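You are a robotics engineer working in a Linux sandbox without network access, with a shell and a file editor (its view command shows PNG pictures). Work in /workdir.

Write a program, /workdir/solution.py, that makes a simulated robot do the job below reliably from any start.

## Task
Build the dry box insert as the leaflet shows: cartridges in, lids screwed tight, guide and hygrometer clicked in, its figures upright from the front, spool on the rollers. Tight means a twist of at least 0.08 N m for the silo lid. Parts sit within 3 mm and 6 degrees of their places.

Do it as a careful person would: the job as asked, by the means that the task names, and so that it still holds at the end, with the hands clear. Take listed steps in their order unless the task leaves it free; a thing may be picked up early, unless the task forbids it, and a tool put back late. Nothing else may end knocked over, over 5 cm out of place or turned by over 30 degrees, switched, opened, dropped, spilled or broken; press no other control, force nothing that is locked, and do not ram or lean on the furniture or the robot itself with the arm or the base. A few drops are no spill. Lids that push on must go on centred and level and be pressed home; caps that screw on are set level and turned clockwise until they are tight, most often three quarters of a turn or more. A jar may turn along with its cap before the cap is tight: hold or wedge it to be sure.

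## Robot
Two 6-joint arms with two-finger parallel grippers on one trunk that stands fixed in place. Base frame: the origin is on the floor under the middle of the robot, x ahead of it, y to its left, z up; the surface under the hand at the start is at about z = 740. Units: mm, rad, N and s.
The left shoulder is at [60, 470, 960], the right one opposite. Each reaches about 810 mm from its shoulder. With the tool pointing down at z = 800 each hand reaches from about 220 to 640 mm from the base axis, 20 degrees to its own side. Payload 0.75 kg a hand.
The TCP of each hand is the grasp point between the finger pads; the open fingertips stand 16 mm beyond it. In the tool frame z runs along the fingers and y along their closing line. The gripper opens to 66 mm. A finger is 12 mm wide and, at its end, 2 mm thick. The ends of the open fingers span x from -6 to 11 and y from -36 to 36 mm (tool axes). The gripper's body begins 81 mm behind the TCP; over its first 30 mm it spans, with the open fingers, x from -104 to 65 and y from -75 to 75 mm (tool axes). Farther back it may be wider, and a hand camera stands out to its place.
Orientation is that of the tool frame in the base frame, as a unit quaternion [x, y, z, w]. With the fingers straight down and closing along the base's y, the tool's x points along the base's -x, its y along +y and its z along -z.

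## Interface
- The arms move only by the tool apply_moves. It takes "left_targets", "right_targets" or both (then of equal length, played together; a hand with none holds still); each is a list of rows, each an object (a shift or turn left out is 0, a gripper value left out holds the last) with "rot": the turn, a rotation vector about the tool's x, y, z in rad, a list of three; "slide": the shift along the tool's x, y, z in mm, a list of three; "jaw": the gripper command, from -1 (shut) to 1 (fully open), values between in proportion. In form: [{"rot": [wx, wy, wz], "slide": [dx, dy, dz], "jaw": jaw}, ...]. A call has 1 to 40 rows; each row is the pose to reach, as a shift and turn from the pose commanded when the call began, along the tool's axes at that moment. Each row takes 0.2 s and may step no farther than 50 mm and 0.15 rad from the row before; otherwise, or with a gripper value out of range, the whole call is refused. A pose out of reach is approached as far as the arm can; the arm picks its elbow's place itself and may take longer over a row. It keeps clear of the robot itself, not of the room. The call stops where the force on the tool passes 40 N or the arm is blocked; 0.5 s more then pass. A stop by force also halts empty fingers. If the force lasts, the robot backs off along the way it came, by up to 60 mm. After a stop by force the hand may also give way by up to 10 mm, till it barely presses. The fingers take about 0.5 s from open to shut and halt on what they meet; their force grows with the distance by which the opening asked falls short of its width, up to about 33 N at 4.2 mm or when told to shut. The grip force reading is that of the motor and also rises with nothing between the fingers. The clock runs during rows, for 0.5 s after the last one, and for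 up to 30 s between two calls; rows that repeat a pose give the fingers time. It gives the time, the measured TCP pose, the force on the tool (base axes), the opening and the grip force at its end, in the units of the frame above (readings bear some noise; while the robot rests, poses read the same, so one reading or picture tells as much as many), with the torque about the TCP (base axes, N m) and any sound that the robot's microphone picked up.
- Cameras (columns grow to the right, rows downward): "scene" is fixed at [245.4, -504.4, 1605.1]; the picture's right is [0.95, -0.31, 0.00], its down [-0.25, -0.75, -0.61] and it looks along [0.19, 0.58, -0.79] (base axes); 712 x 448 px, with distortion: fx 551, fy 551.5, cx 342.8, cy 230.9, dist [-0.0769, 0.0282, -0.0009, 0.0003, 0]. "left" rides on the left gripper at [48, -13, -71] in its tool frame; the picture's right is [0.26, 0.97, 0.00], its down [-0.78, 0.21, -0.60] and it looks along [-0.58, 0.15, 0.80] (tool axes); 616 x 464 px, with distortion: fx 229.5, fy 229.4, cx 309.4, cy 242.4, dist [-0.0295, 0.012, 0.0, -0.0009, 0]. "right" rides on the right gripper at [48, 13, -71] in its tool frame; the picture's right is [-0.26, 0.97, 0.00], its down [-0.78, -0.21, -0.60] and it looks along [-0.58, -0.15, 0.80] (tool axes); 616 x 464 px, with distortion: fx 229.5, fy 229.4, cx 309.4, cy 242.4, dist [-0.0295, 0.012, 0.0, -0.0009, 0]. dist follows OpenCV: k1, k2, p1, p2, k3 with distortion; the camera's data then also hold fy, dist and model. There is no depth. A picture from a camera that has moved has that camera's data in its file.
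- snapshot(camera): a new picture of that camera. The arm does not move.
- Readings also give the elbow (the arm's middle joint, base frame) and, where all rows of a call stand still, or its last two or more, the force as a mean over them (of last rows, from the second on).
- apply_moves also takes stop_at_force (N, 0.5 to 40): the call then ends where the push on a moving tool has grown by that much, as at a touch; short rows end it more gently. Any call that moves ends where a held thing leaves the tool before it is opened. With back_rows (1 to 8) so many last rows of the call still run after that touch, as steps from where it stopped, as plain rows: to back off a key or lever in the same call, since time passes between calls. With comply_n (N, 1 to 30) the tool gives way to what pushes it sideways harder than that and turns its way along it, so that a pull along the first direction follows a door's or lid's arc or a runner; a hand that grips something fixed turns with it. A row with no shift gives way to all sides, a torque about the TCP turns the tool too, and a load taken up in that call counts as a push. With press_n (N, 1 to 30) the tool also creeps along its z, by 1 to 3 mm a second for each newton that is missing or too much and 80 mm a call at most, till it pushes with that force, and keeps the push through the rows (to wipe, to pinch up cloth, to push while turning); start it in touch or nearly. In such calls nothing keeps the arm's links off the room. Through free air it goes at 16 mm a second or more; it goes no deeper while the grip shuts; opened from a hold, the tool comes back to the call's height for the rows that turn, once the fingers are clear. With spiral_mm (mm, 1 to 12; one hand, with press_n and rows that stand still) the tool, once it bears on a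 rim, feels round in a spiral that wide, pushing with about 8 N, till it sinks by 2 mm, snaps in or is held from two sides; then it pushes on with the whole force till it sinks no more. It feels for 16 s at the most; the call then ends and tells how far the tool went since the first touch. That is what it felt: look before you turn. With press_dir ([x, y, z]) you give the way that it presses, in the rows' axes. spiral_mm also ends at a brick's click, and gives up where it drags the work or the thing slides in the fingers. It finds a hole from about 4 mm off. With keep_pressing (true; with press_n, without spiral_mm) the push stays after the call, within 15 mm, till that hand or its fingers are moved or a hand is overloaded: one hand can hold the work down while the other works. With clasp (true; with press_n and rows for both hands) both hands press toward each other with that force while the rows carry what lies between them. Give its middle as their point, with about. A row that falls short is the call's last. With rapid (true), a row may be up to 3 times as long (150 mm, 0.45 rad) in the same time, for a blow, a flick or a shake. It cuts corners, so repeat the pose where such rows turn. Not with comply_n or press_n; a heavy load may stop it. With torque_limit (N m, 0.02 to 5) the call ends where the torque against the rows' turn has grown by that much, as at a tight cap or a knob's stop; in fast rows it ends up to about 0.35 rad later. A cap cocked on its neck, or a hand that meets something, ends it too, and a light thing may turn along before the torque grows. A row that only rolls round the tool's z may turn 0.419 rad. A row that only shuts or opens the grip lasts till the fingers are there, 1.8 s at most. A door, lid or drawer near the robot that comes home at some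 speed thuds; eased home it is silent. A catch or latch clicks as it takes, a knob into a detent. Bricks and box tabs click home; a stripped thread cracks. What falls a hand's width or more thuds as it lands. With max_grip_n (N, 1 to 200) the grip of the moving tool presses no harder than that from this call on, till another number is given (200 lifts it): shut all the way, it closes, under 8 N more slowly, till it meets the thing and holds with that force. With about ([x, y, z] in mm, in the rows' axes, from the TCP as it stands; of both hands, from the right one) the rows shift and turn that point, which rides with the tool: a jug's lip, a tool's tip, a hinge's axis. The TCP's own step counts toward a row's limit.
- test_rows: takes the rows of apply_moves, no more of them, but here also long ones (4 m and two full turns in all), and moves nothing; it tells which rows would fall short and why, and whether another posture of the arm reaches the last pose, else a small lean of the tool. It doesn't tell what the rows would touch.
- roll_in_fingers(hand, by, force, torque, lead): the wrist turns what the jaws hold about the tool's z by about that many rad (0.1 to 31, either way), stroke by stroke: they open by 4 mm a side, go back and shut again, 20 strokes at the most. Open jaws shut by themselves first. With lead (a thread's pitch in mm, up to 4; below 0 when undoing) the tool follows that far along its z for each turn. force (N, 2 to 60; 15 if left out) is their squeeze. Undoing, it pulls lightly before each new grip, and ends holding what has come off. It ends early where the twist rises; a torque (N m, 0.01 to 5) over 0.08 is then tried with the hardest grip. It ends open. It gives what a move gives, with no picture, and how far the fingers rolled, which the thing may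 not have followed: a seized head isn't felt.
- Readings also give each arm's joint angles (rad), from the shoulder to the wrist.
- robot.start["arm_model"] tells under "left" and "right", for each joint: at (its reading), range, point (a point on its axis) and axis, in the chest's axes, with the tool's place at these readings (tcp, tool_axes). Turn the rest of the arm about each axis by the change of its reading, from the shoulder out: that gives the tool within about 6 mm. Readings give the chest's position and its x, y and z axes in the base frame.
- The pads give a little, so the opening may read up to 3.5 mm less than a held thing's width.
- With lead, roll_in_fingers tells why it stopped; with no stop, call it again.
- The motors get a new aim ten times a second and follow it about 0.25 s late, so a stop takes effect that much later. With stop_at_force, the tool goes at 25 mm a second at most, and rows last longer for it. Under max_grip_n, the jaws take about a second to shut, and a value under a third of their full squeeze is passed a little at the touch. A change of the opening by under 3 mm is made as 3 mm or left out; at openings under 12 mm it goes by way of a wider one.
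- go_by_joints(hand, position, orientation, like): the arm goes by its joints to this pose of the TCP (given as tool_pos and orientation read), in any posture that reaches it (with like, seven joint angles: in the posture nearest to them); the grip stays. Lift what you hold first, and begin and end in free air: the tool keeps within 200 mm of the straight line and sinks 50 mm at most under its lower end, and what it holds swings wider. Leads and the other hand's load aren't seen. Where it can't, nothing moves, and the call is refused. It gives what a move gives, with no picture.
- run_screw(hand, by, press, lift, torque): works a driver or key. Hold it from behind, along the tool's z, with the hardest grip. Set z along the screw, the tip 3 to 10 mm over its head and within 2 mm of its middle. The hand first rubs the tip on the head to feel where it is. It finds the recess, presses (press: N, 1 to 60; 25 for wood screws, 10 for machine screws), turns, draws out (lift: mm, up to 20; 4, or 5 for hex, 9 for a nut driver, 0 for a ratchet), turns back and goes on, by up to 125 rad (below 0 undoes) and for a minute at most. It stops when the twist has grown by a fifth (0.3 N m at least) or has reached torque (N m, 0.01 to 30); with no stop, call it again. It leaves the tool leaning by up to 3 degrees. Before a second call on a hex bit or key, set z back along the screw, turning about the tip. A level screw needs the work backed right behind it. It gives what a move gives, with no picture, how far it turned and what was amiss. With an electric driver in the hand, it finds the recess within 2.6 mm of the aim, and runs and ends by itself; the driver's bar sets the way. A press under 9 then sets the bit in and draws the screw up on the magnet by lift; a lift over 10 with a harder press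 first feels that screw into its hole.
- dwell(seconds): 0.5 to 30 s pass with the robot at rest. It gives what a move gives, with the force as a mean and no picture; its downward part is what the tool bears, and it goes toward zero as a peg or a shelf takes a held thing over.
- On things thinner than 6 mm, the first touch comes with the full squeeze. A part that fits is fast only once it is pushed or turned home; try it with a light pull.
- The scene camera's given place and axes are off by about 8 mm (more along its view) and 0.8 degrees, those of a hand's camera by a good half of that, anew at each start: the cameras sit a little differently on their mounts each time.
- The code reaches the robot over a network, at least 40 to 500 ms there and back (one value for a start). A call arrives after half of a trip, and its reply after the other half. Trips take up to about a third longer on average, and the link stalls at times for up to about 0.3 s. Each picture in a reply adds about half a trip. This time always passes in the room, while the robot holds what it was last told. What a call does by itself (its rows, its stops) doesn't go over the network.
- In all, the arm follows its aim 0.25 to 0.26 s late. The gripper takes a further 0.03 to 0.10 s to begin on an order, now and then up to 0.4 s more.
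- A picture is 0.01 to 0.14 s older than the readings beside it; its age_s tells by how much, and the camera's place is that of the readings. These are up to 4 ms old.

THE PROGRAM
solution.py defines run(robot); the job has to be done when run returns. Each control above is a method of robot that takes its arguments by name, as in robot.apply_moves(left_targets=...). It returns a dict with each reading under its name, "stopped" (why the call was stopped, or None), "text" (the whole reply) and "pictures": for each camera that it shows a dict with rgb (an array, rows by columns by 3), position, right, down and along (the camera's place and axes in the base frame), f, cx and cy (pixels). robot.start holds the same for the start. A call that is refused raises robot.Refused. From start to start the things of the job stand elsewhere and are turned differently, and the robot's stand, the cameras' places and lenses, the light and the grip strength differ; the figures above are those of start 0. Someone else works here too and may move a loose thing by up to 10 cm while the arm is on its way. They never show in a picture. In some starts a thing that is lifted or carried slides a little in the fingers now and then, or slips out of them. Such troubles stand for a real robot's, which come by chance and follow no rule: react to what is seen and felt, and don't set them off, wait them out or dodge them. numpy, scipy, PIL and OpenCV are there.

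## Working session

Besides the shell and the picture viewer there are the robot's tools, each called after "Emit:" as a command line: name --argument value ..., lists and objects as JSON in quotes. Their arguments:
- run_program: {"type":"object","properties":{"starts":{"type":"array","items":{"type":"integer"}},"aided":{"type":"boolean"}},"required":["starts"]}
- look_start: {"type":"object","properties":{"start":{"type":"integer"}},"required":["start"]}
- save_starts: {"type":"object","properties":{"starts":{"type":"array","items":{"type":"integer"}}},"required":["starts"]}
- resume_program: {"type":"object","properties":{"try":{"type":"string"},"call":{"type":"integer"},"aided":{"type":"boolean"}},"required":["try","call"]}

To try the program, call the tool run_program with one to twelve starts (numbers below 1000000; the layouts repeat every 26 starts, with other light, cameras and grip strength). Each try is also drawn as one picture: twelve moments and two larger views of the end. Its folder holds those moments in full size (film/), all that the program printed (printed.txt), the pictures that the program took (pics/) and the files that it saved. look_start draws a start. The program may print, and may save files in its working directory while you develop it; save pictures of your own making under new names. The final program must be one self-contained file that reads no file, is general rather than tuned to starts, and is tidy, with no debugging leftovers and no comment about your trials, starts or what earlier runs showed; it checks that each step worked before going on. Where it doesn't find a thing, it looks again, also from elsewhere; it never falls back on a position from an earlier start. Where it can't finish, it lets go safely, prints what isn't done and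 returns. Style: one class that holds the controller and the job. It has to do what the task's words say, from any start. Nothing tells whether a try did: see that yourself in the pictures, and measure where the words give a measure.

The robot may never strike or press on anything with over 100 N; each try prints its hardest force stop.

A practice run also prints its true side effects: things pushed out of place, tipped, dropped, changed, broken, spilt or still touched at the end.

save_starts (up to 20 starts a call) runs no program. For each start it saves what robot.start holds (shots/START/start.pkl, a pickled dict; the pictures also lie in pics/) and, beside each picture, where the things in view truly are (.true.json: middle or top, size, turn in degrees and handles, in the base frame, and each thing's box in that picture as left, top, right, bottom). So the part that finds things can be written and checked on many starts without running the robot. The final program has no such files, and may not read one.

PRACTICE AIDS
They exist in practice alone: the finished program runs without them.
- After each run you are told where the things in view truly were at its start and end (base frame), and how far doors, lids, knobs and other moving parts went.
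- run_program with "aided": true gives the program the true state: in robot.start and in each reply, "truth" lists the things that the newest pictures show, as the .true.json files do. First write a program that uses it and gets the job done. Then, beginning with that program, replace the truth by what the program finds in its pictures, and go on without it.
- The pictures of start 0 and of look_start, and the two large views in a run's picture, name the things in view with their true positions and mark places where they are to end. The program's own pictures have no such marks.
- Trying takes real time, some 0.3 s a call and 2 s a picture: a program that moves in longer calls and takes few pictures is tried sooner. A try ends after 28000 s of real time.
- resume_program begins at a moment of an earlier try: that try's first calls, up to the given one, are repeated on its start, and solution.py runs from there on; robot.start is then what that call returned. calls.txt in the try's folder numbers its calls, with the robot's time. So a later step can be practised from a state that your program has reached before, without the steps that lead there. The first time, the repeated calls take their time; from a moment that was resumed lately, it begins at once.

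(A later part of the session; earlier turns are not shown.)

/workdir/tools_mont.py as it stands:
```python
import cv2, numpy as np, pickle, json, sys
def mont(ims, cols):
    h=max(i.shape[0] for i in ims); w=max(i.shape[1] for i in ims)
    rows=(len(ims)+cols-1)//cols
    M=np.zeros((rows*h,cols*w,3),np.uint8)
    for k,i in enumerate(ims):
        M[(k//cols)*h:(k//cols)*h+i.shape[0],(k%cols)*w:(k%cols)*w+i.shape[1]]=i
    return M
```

View /workdir/v/scenes0.png

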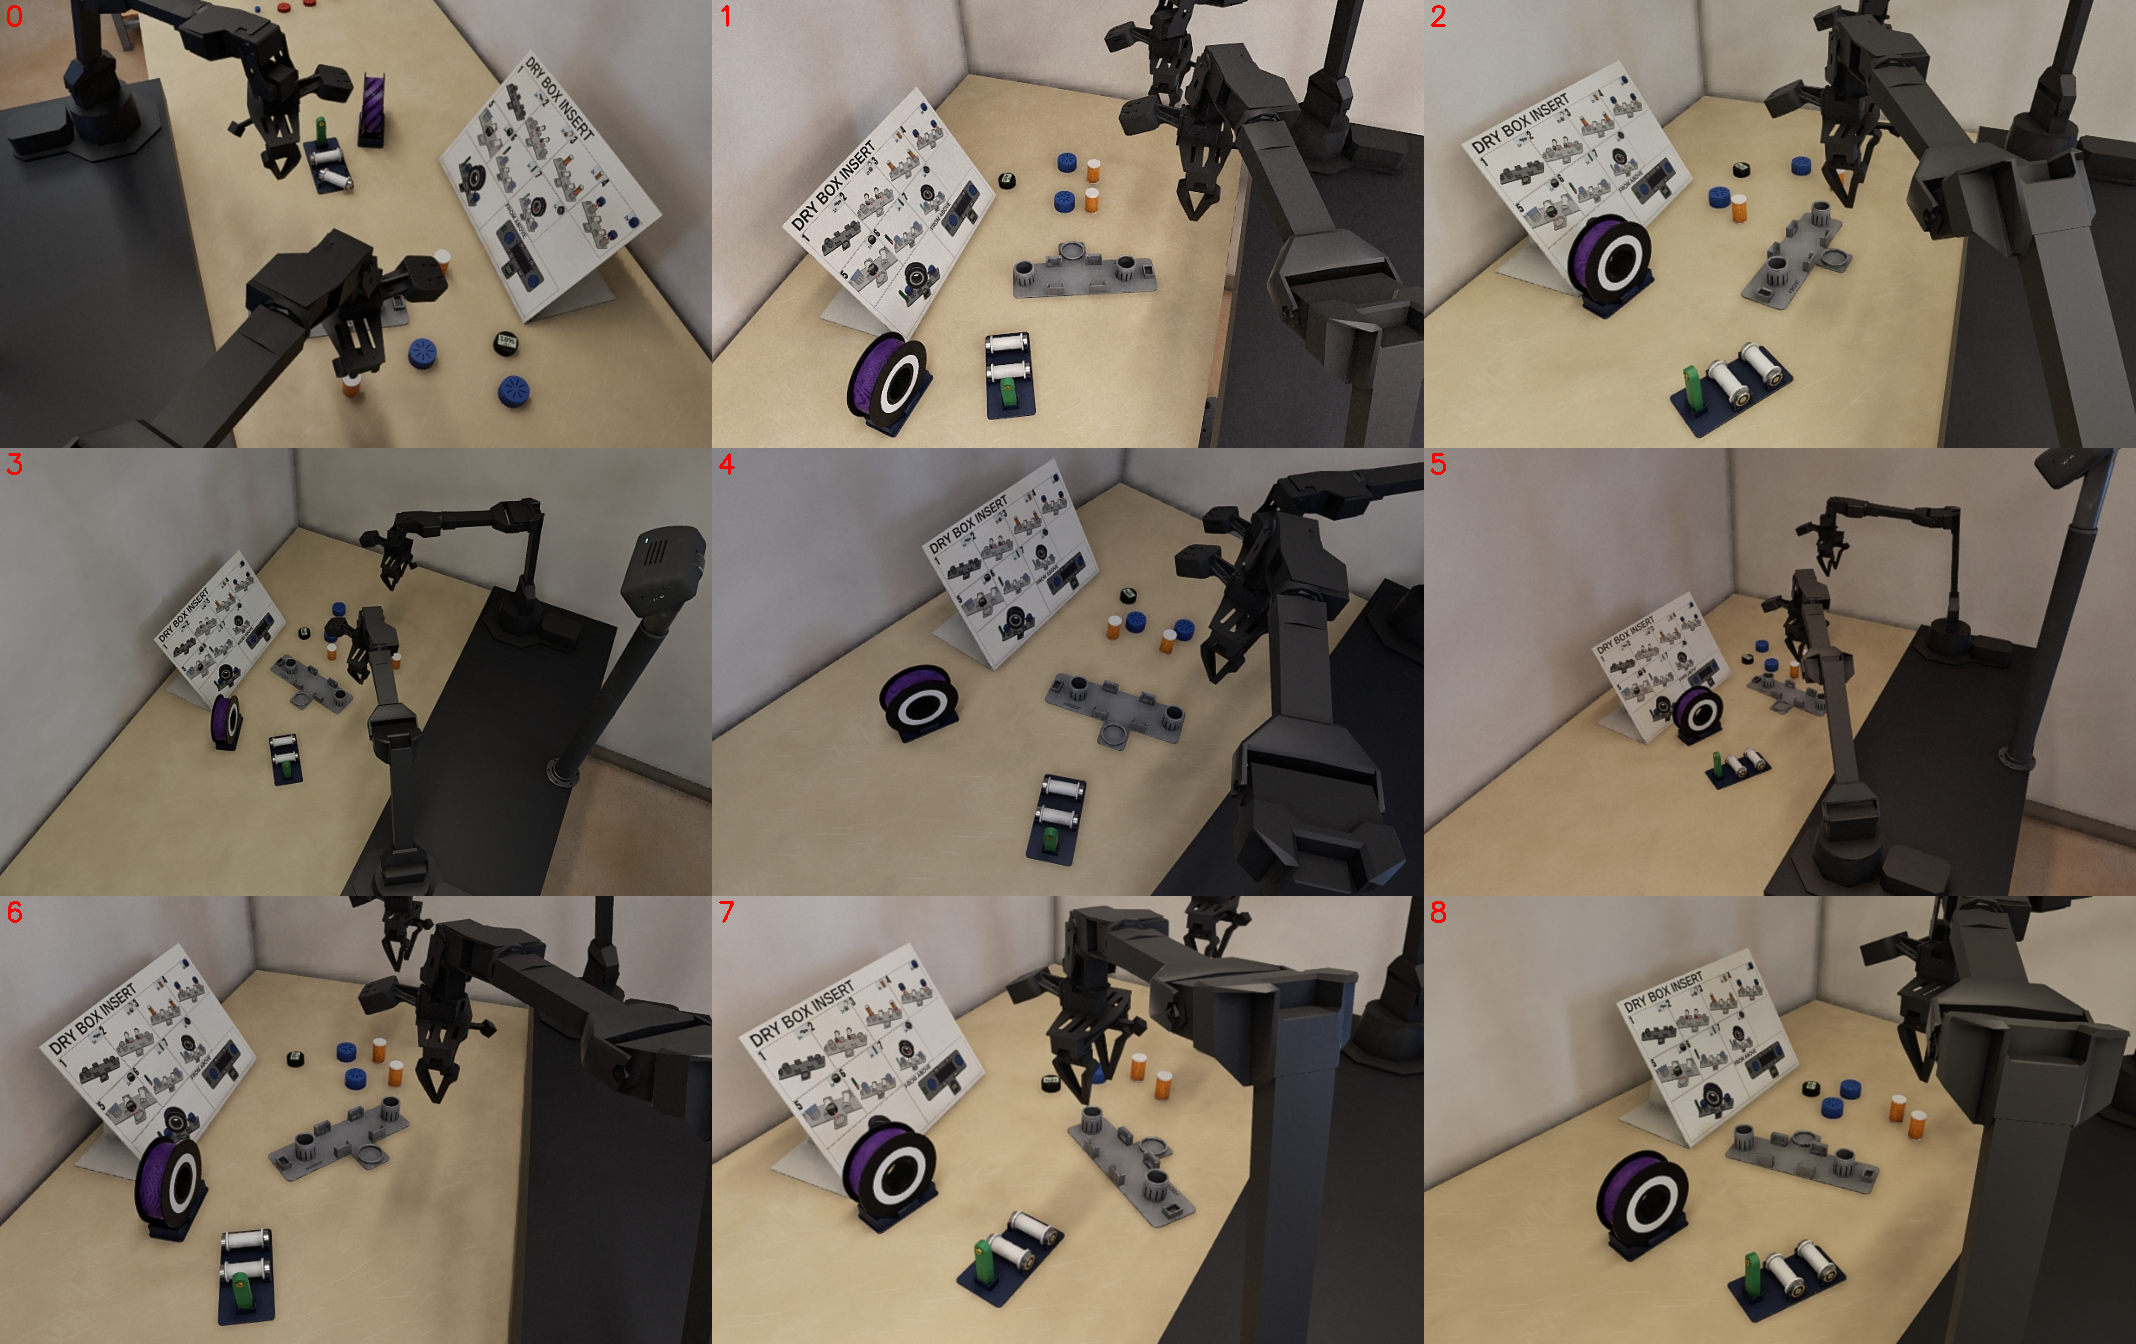

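View /workdir/v/scenes1.png

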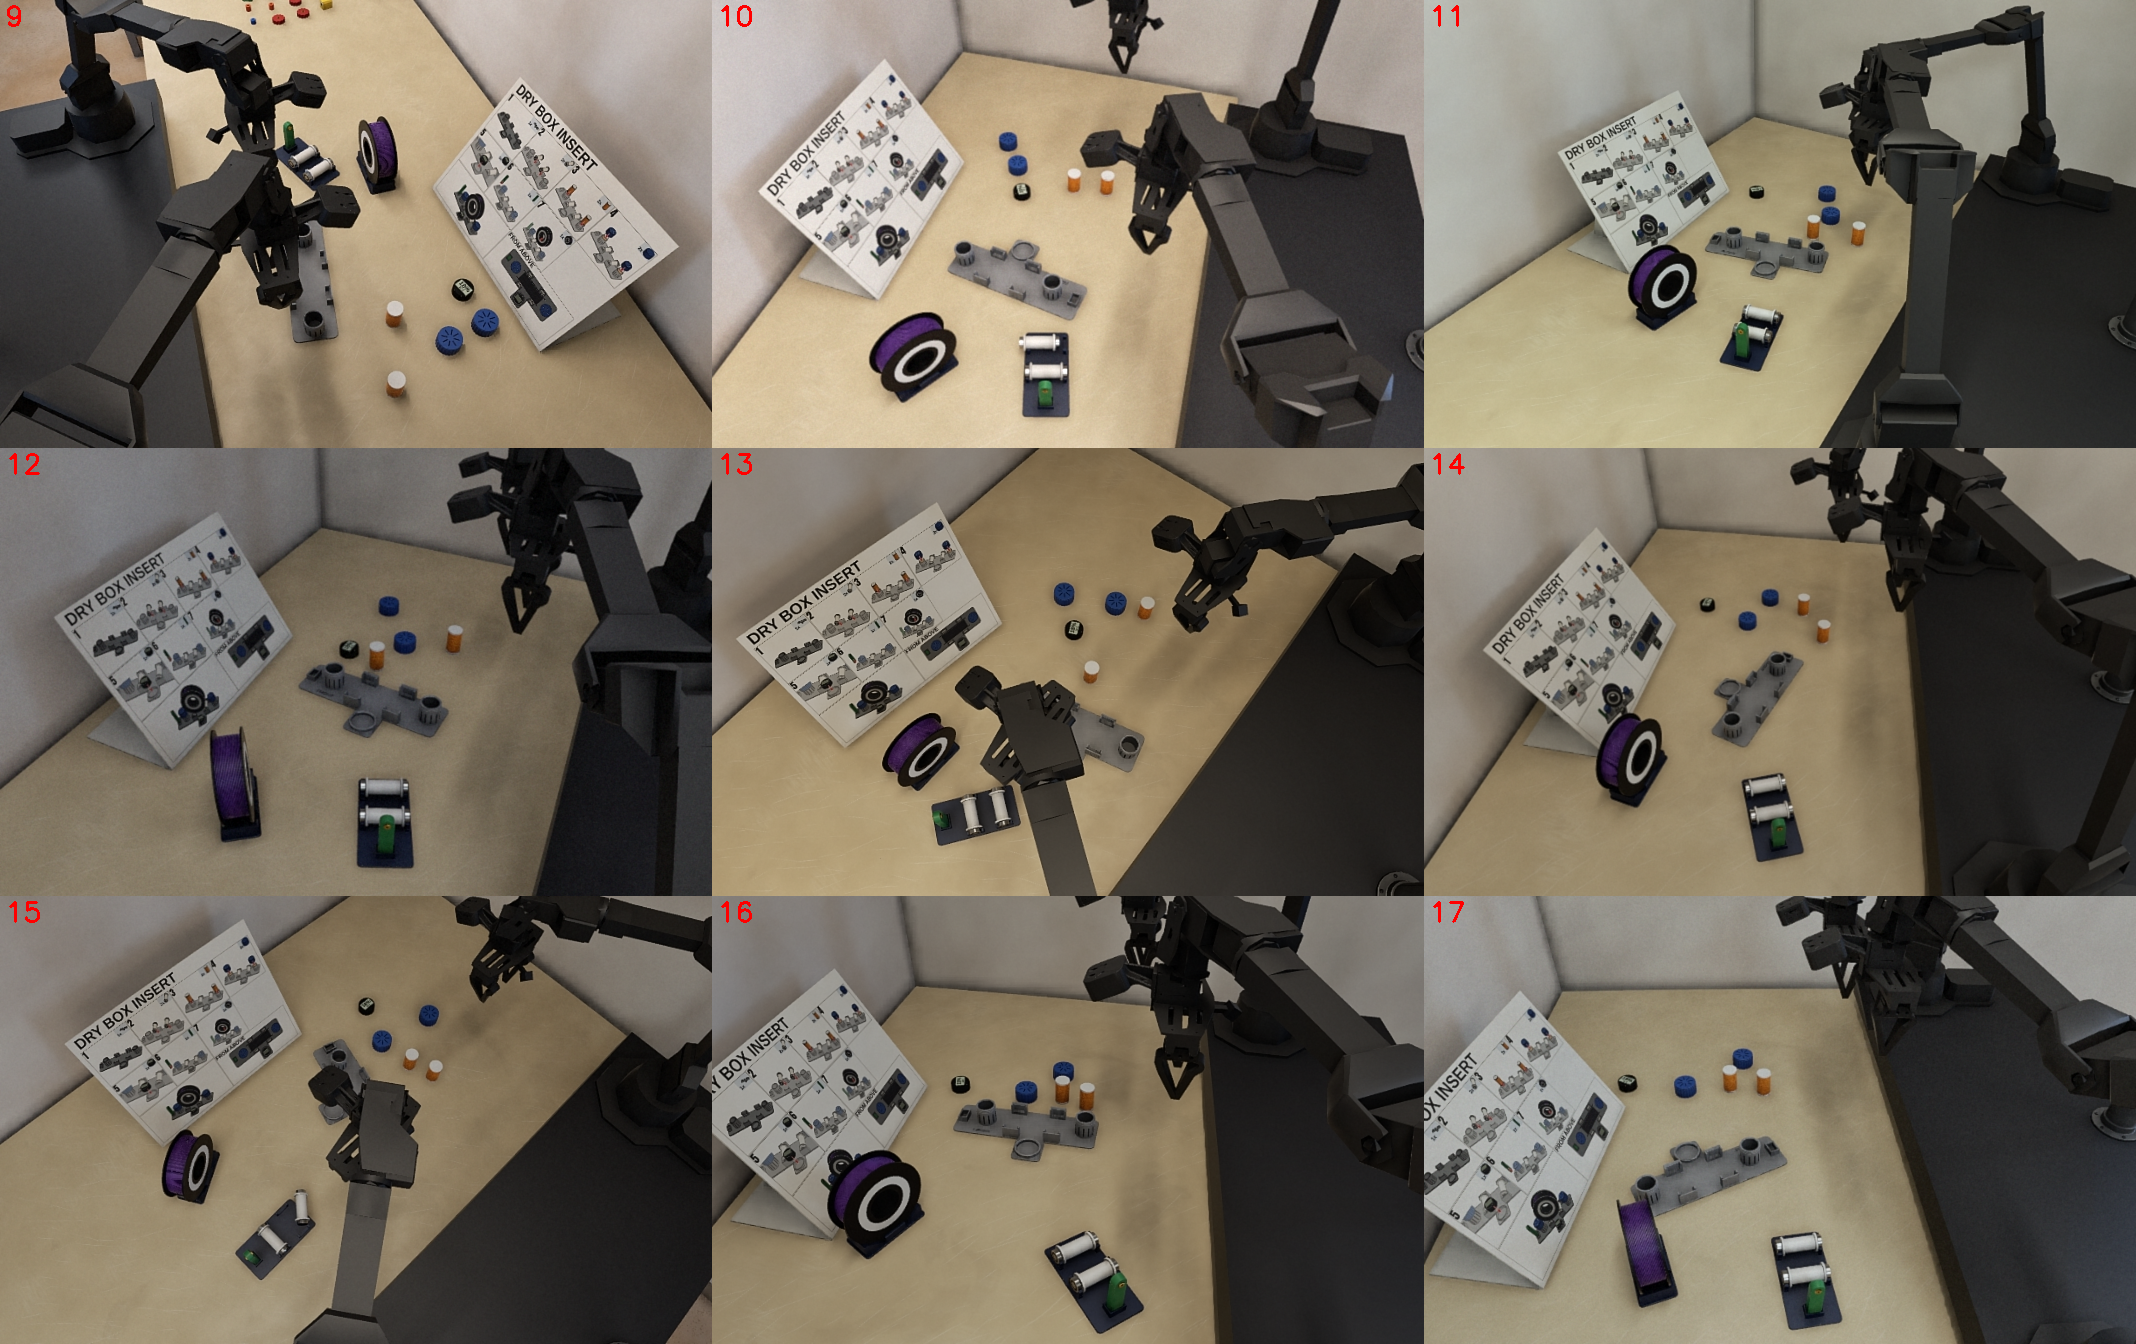

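View /workdir/v/scenes2.png

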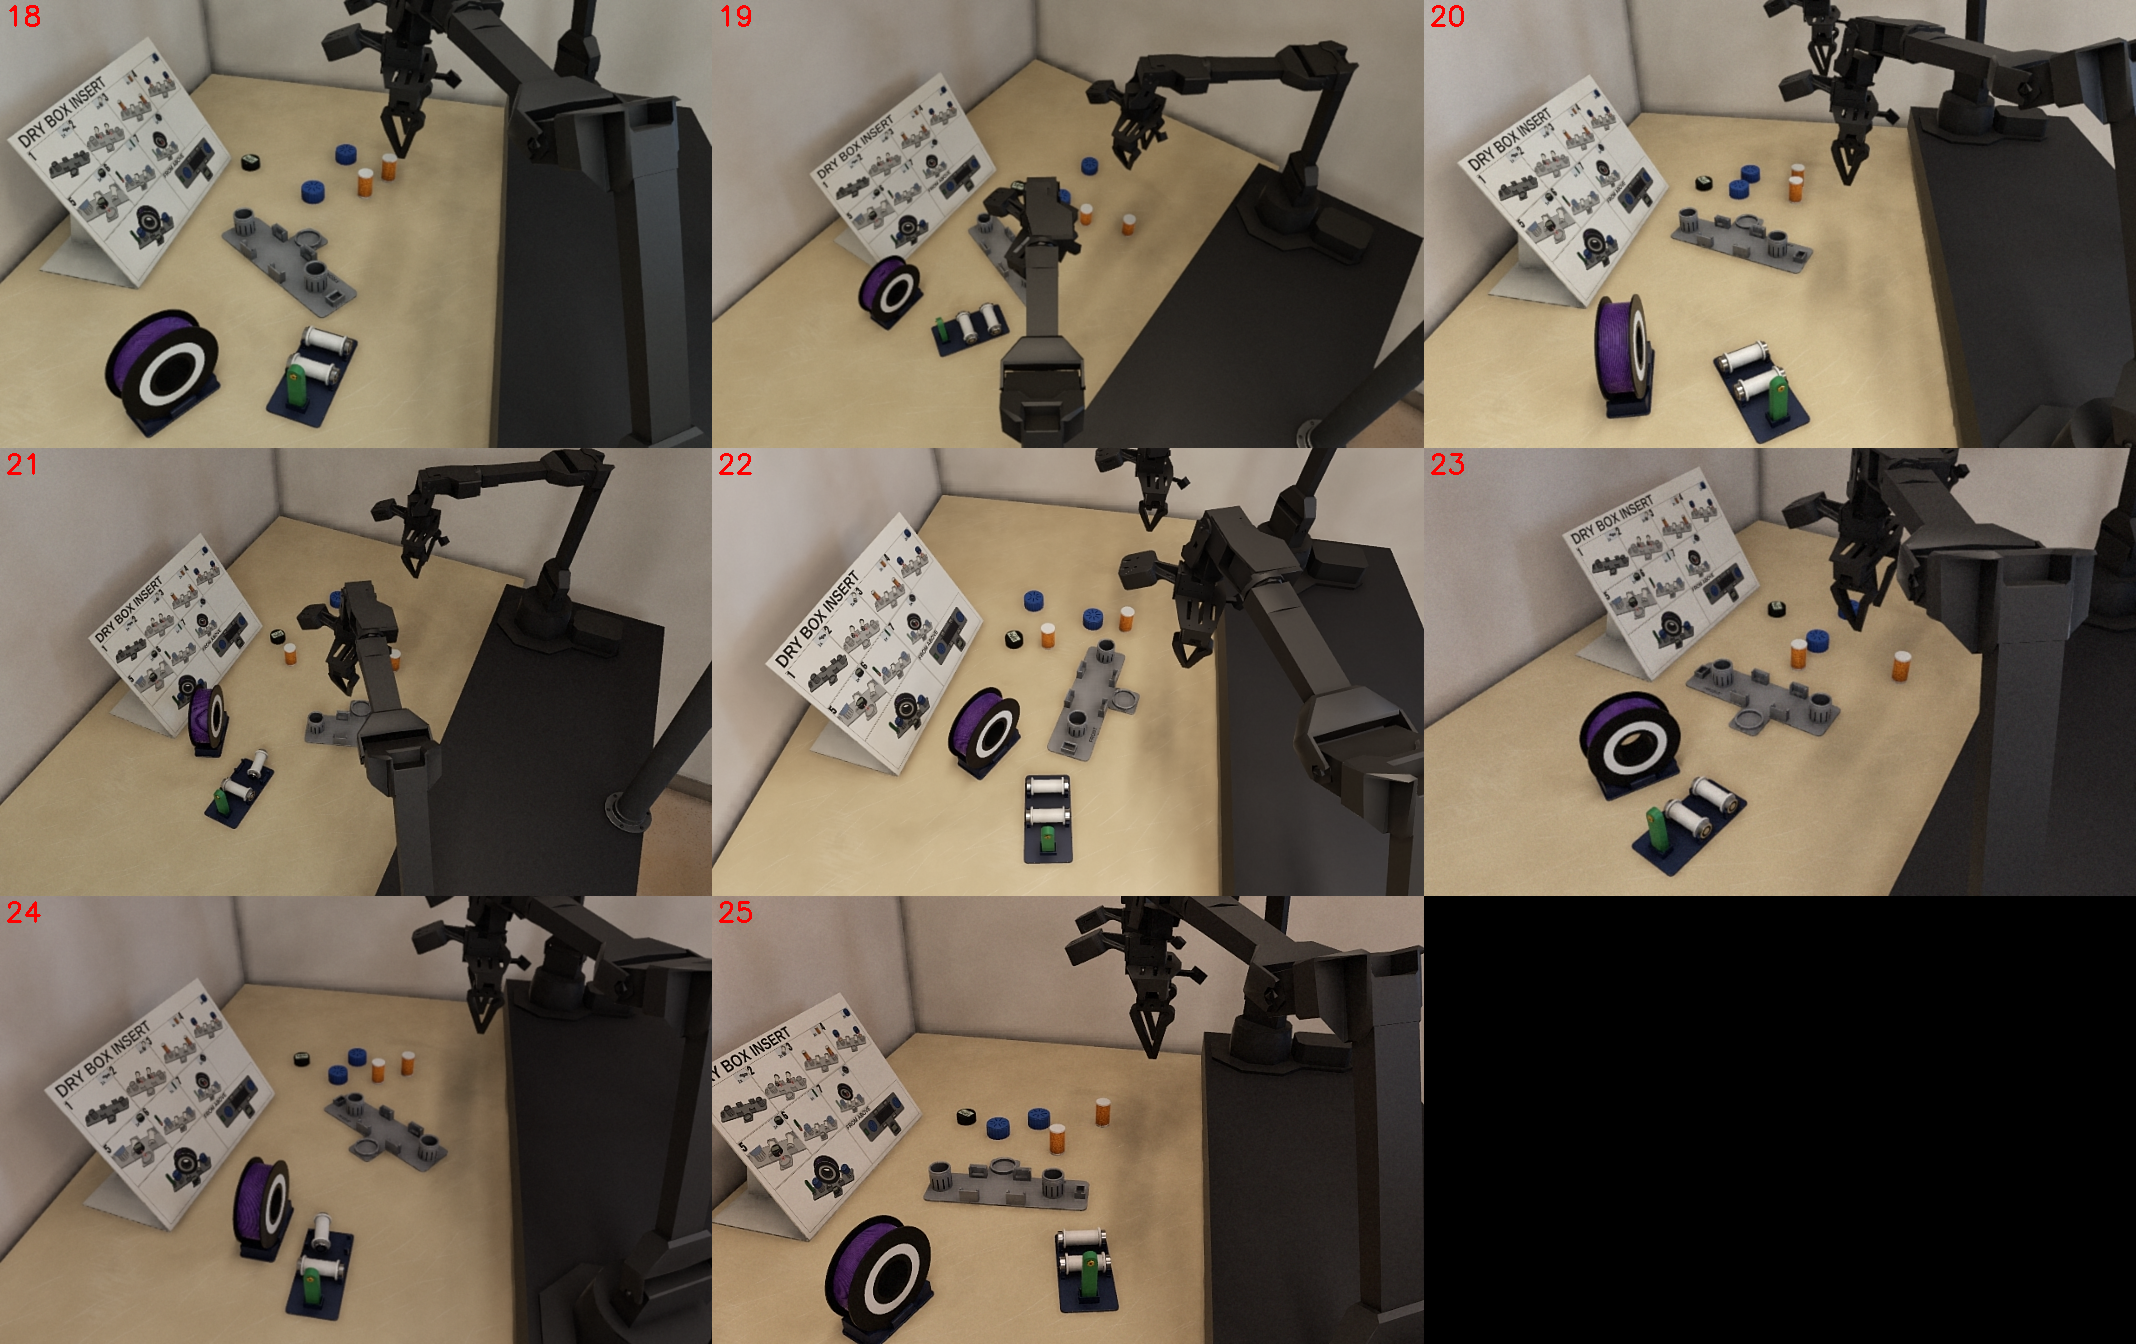

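```bash
cd /workdir; cat > xlib.py <<'E'
import numpy as np, cv2, pickle, time, json
from scipy.spatial.transform import Rotation as Rot
def unit(v): v=np.asarray(v,float); return v/np.linalg.norm(v)
def rv(v): return Rot.from_rotvec(np.asarray(v,float)).as_matrix()
def logR(R): return Rot.from_matrix(R).as_rotvec()
DOWN=np.diag([-1.,1.,-1.])
def Rz(a): return rv([0,0,a])
def tool(yaw,pitch=0.):
    # yaw: direction that the camera looks to; pitch: fingers tipped toward that direction
    return Rz(np.radians(yaw))@rv([0,-np.radians(pitch),0])@DOWN
class X:
    def __init__(s,robot):
        s.r=robot; s.last=robot.start; s.cmd={h:s.pose(h) for h in('left','right')}; s.log=[]; s.n=0
    def pose(s,h):
        return np.array(s.last[h+'_tool_pos'],float),Rot.from_quat(s.last[h+'_orientation']).as_matrix()
    def call(s,name,verbose=False,**k):
        t=time.time(); r=getattr(s.r,name)(**k)
        if 'left_tool_pos' in r: s.last=r
        if verbose: print(name,{a:b for a,b in k.items() if 'targets' not in a},'%.1fs'%(time.time()-t),list(r.get('pictures',{})),'\n',r['text'])
        return r
    def rows(s,h,p,R,step=35,rstep=0.12,jaw=None,hold=0):
        p0,R0=s.cmd[h]; d=R0.T@(np.asarray(p,float)-p0); w=logR(R0.T@R)
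        n=int(max(1,np.ceil(np.linalg.norm(d)/step),np.ceil(np.linalg.norm(w)/rstep)))
        rows=[{'slide':list(map(float,d*k/n)),'rot':list(map(float,w*k/n))} for k in range(1,n+1)]
        rows+= [dict(rows[-1]) for _ in range(hold)]
        if jaw is not None:
            for r in rows: r['jaw']=jaw
        return rows
    def go(s,h,p,R,verbose=False,step=35,rstep=0.12,jaw=None,hold=0,**k):
        r=s.call('apply_moves',verbose,**{h+'_targets':s.rows(h,p,R,step,rstep,jaw,hold)},**k)
        s.cmd[h]=(np.array(p,float),R)
        pm,Rm=s.pose(h)
        print('go',h,np.round(p,1),'err',np.round(pm-p,1),np.round(np.degrees(logR(Rm@R.T)),1),'F',r[h+'_ft_force'],'stop',r['stopped'],'t',r['clock'],list(r['pictures']))
        return r
    def snap(s,c,tag=''):
        r=s.r.snapshot(camera=c)
        s.log.append({'tag':tag,'cam':c,'pic':r['pictures'][c],'read':{k:v for k,v in s.last.items() if k not in('pictures',)},'snap':{k:v for k,v in r.items() if k!='pictures'}})
        return r
    def save(s,name='log.pkl'): pickle.dump(s.log,open(name,'wb'))
E
cat xlib.py > solution.py; cat >> solution.py <<'E'
def run(robot):
    x=X(robot)
    print(robot.start.get('truth'))
    r=x.go('right',[330,-400,1000],tool(0),verbose=True)
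    r=x.snap('scene'); print(r['text'],r.keys())
    x.go('left',[520,280,1000],tool(-5,30),verbose=True); x.snap('left')
    x.go('left',[620,250,1000],tool(-5,30)); x.snap('left')
    x.go('left',[660,280,990],tool(-5,30)); x.snap('left')
    x.go('left',[660,180,990],tool(-5,30)); x.snap('left')
    x.go('left',[660,120,990],tool(-10,35)); x.snap('left')
    x.snap('scene')
    x.save()
E
```

```text
(no output)
```

Emit:
run_program --starts '[13]' --aided true

```text
start 13: the program ran to its end; ended at 13 s after 13 calls; force stops 0; side effects: none; picture: runs/004_start13/film.png
truly, at the start (base frame, mm): insert chassis middle [417.0, 109.0, 762.0], turned -166.0 degrees; spool roller middle [460.0, 346.0, 760.0], turned -36.0 degrees; spool roller middle [428.0, 301.0, 760.0], turned -36.0 degrees; desiccant cartridge middle [464.0, -23.0, 767.0], turned 1.0 degrees; desiccant cartridge middle [466.0, -223.0, 767.0], turned -89.0 degrees; sample spool middle [601.0, 322.0, 815.0], turned -91.0 degrees; silo lid middle [634.0, -144.0, 754.0], turned -93.0 degrees; silo lid middle [530.0, -199.0, 754.0], turned -49.0 degrees; hygrometer middle [560.0, -87.0, 750.0], turned -63.0 degrees; filament guide middle [490.0, 389.0, 785.0], turned -126.0 degrees; roller rest middle [456.0, 341.0, 750.0], turned -126.0 degrees; spool chock middle [601.0, 322.0, 752.0], turned -91.0 degrees; leaflet middle [817.0, 195.0, 873.0], turned -97.0 degrees
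truly, at the end (base frame, mm): insert chassis middle [417.0, 109.0, 762.0], turned -166.0 degrees; spool roller middle [460.0, 346.0, 760.0], turned -36.0 degrees; desiccant cartridge middle [464.0, -23.0, 767.0], turned 1.0 degrees; desiccant cartridge middle [466.0, -223.0, 767.0], turned -89.0 degrees; sample spool middle [601.0, 322.0, 815.0], turned -91.0 degrees; silo lid middle [634.0, -144.0, 754.0], turned -93.0 degrees; silo lid middle [530.0, -199.0, 754.0], turned -49.0 degrees; hygrometer middle [560.0, -87.0, 750.0], turned -63.0 degrees; filament guide middle [490.0, 389.0, 785.0], turned -126.0 degrees; leaflet middle [817.0, 195.0, 873.0], turned -97.0 degrees; spool chock middle [601.0, 322.0, 752.0], turned -91.0 degrees; roller rest middle [456.0, 341.0, 750.0], turned -126.0 degrees
': [120.0, 60.0, 25.0], 'yaw': -91.0, 'tilt': 0, 'foot_top_z': [740.0, 765.0]}, {'name': 'leaflet', 'centre': [817.0, 195.0, 873.0], 'size': [420.0, 193.0, 265.0], 'yaw': -97.0, 'tilt': 0, 'foot_top_z': [740.0, 1005.0]}]
apply_moves {} 0.7s [] 
 clock: 2.5
left_tool_pos: [398.4, 217.9, 990.7]
left_orientation: [0.001, 1.0, 0.004, -0.008]
left_ft_force: [-2.2, 0.8, -1.0]
left_wrist_torque: [-0.04, -0.18, -0.03]
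left_opening: 66.0
left_gripper_force: 0.1
left_joint angles: [0.639, 0.239, 0.0, 1.487, 0.003, 1.433, 0.635]
left_elbow: [164.1, 393.0, 1236.9]
right_tool_pos: [331.1, -398.6, 998.4]
right_orientation: [0.0, 1.0, 0.003, -0.004]
right_ft_force: [4.8, 1.2, 1.7]
right_wrist_torque: [0.0, 0.14, -0.01]
right_opening: 66.0
right_gripper_force: 0.0
right_joint angles: [0.251, -0.232, 0.0, 2.03, 0.009, 1.351, 0.248]
right_elbow: [49.8, -473.1, 1266.0]
right joints allow a turn about the tool's z of: [2.793, -3.316]
chest position: [-0.1, -0.1, 959.9]
chest axes: [[1.0, 0.0, 0.0], [0.0, 1.0, 0.0], [0.0, 0.0, 1.0]]
go right [ 330 -400 1000] err [ 1.1  1.4 -1.6] [0.3 0.5 0. ] F [4.8, 1.2, 1.7] stop None t 2.5 []
taken dict_keys(['stopped', 'text', 'taken', 'truth', 'pictures'])
apply_moves {} 0.6s [] 
 clock: 4.8
left_tool_pos: [520.3, 278.5, 993.0]
left_orientation: [0.041, 0.968, -0.011, 0.249]
left_ft_force: [6.9, -3.9, 0.4]
left_wrist_torque: [-0.01, 0.09, 0.04]
left_opening: 66.0
left_gripper_force: 0.0
left_joint angles: [0.466, 0.197, 0.0, 1.625, -0.237, 0.862, 0.494]
left_elbow: [164.9, 416.9, 1243.0]
right_tool_pos: [330.7, -398.7, 998.0]
right_orientation: [-0.001, 1.0, 0.003, -0.004]
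right_ft_force: [4.8, 1.6, 0.9]
right_wrist_torque: [-0.05, 0.13, -0.04]
right_opening: 66.0
right_gripper_force: 0.1
right_joint angles: [0.251, -0.232, 0.0, 2.032, 0.009, 1.349, 0.246]
right_elbow: [49.0, -473.2, 1266.0]
left joints allow a turn about the tool's z of: [3.491, -2.443]
chest position: [-0.1, -0.1, 959.9]
chest axes: [[1.0, 0.0, 0.0], [0.0, 1.0, 0.0], [0.0, 0.0, 1.0]]
go left [ 520  280 1000] err [ 0.3 -1.5 -7. ] [0.  1.1 0.1] F [6.9, -3.9, 0.4] stop None t 4.8 []
go left [ 620  250 1000] err [-3.   1.  -0.4] [-0.   0.2 -0.1] F [-8.1, 3.1, -2.6] stop None t 6.6 []
go left [660 280 990] err [-1.6  2.4 -0.6] [-0.1  0.3  0.2] F [-11.2, 4.7, -2.1] stop None t 8.5 []
go left [660 180 990] err [-1.4  6.  -1.1] [-0.2  0.3 -0.5] F [-4.8, 3.1, 0.3] stop None t 10.3 []
go left [660 120 990] err [-0.7 59.4 -0.8] [0.2 4.4 4.2] F [-4.7, 2.1, 0.4] stop None t 11.7 []
```

```bash
cd /workdir; ls -R runs/004_start13 | head -60; cat runs/004_start13/calls.txt; python3 -c "
from tools_mont import *
L=pickle.load(open('runs/004_start13/log.pkl','rb'))
print(L[1]['snap'])
ims=[cv2.rotate(l['pic']['rgb'][...,::-1],cv2.ROTATE_180) for l in L if l['cam']=='left']
cv2.imwrite('v/a.png',mont(ims,3))
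"
```

```text
runs/004_start13:
calls.txt
film
film.png
log.pkl
pics
printed.txt
solution.py

runs/004_start13/film:
00_0s.png
01_0s.png
02_3s.png
03_3s.png
04_3s.png
05_9s.png
06_9s.png
07_13s.png
08_13s.png
09_13s.png
10_13s.png
11_13s.png

runs/004_start13/pics:
000_left.json
000_left.png
000_right.json
000_right.png
000_scene.json
000_scene.png
002_scene.json
002_scene.png
004_left.json
004_left.png
006_left.json
006_left.png
009_left.json
009_left.png
011_left.json
011_left.png
013_left.json
013_left.png
014_scene.json
014_scene.png
1 2.5 s apply_moves
2 2.8 s snapshot
3 4.8 s apply_moves
4 5.1 s snapshot
5 6.6 s apply_moves
6 7.1 s snapshot
7 8.5 s apply_moves
8 8.8 s snapshot
9 10.3 s apply_moves
10 10.6 s snapshot
11 11.7 s apply_moves
12 12.1 s snapshot
13 12.5 s snapshot
{'stopped': None, 'text': 'taken', 'taken': '', 'truth': [{'name': 'insert chassis', 'centre': [417.0, 109.0, 762.0], 'size': [283.0, 138.0, 45.0], 'yaw': -166.0, 'tilt': 0, 'foot_top_z': [740.0, 785.0]}, {'name': 'spool roller', 'centre': [460.0, 346.0, 760.0], 'size': [72.0, 30.0, 30.0], 'yaw': -36.0, 'tilt': 4, 'foot_top_z': [744.0, 777.0]}, {'name': 'spool roller', 'centre': [428.0, 301.0, 760.0], 'size': [72.0, 30.0, 30.0], 'yaw': -36.0, 'tilt': 4, 'foot_top_z': [744.0, 777.0]}, {'name': 'desiccant cartridge', 'centre': [464.0, -23.0, 767.0], 'size': [30.0, 30.0, 54.0], 'yaw': 1.0, 'tilt': 0, 'foot_top_z': [740.0, 794.0]}, {'name': 'desiccant cartridge', 'centre': [466.0, -223.0, 767.0], 'size': [30.0, 30.0, 54.0], 'yaw': -89.0, 'tilt': 0, 'foot_top_z': [740.0, 794.0]}, {'name': 'sample spool', 'centre': [601.0, 322.0, 815.0], 'size': [140.0, 140.0, 44.0], 'yaw': -91.0, 'tilt': 90, 'foot_top_z': [745.0, 885.0]}, {'name': 'silo lid', 'centre': [634.0, -144.0, 754.0], 'size': [47.0, 47.0, 28.0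], 'yaw': -93.0, 'tilt': 0, 'foot_top_z': [740.0, 767.0]}, {'name': 'silo lid', 'centre': [530.0, -199.0, 754.0], 'size': [47.0, 47.0, 28.0], 'yaw': -49.0, 'tilt': 0, 'foot_top_z': [740.0, 767.0]}, {'name': 'hygrometer', 'centre': [560.0, -87.0, 750.0], 'size': [41.0, 41.0, 20.0], 'yaw': -63.0, 'tilt': 0, 'foot_top_z': [740.0, 760.0]}, {'name': 'filament guide', 'centre': [490.0, 389.0, 785.0], 'size': [16.0, 20.0, 82.0], 'yaw': -126.0, 'tilt': 0, 'foot_top_z': [744.0, 826.0]}, {'name': 'spool chock', 'centre': [601.0, 322.0, 752.0], 'size': [120.0, 60.0, 25.0], 'yaw': -91.0, 'tilt': 0, 'foot_top_z': [740.0, 765.0]}, {'name': 'roller rest', 'centre': [456.0, 341.0, 750.0], 'size': [160.0, 80.0, 21.0], 'yaw': -126.0, 'tilt': 0, 'foot_top_z': [740.0, 761.0]}, {'name': 'leaflet', 'centre': [817.0, 195.0, 873.0], 'size': [420.0, 193.0, 265.0], 'yaw': -97.0, 'tilt': 0, 'foot_top_z': [740.0, 1005.0]}]}
```

View /workdir/v/a.png

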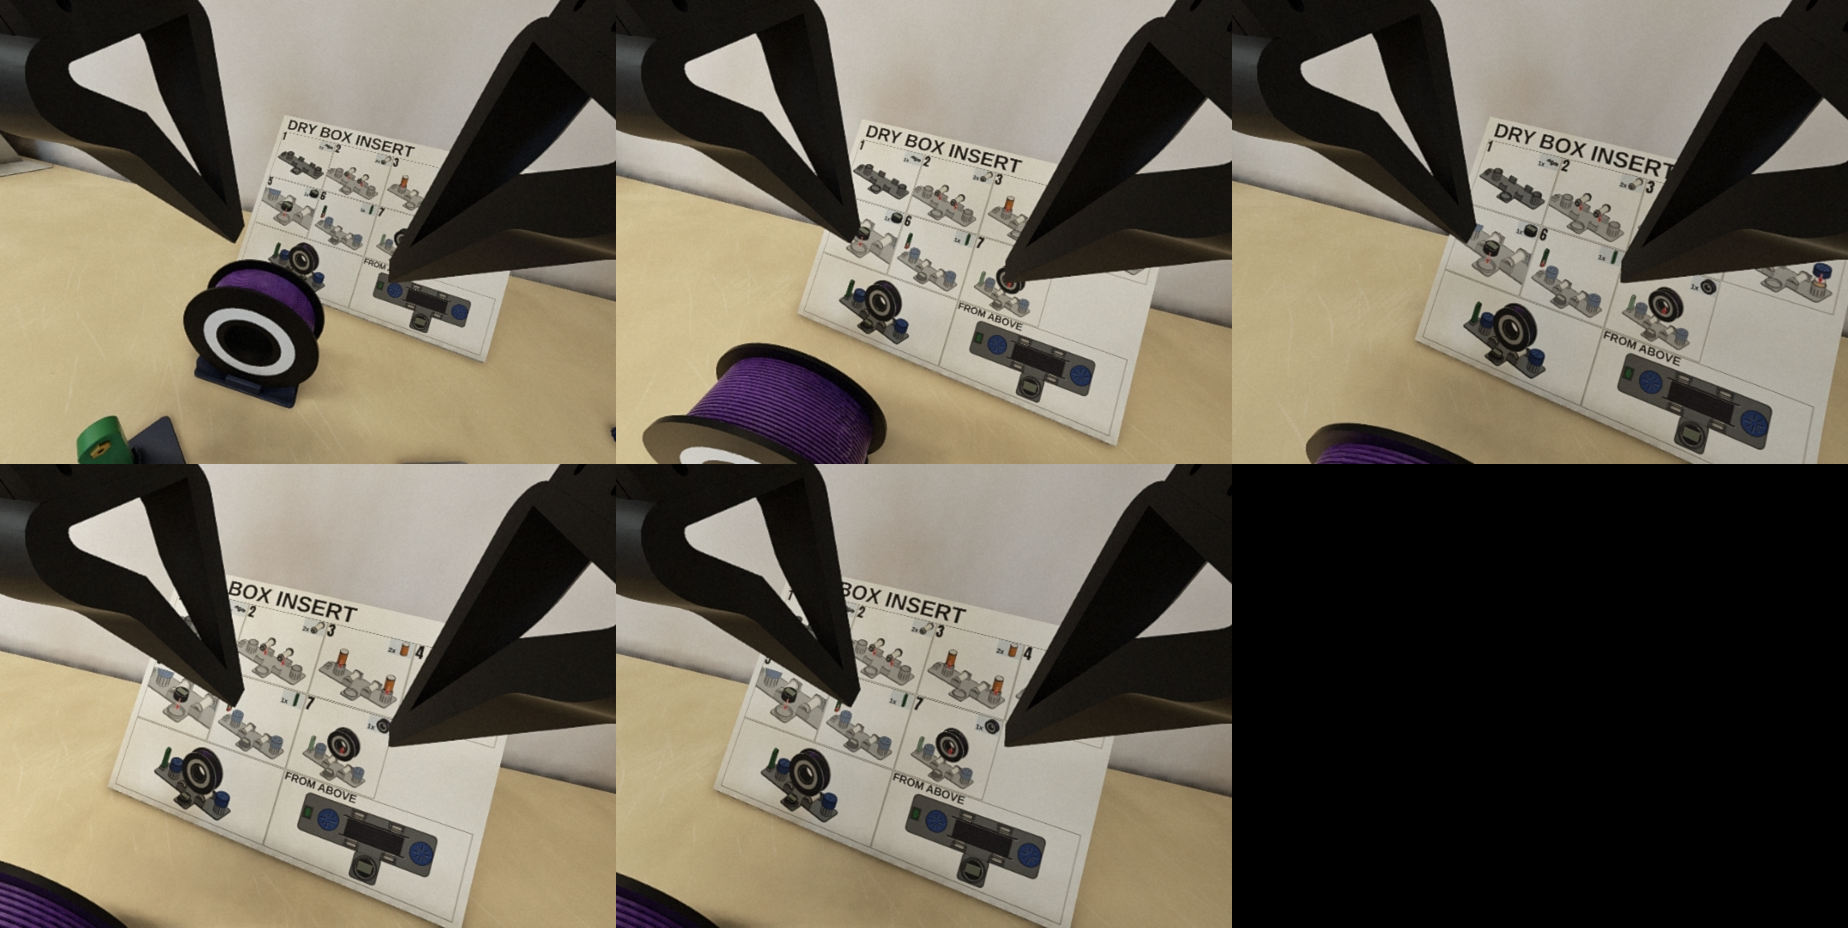

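```bash
cd /workdir; python3 -c "
from tools_mont import *
L=pickle.load(open('runs/004_start13/log.pkl','rb'))
ims=[cv2.rotate(l['pic']['rgb'][...,::-1],cv2.ROTATE_180) for l in L if l['cam']=='left']
a=cv2.resize(ims[2][110:464,170:600],None,fx=2.5,fy=2.5,interpolation=cv2.INTER_CUBIC)
b=cv2.resize(ims[3][110:464,100:530],None,fx=2.5,fy=2.5,interpolation=cv2.INTER_CUBIC)
cv2.imwrite('v/a.png',mont([a,b],2))
print(cv2.imread('runs/004_start13/film/11_13s.png').shape,cv2.imread('runs/004_start13/film.png').shape)
"
```

```text
(400, 640, 3) (1000, 1280, 3)
```

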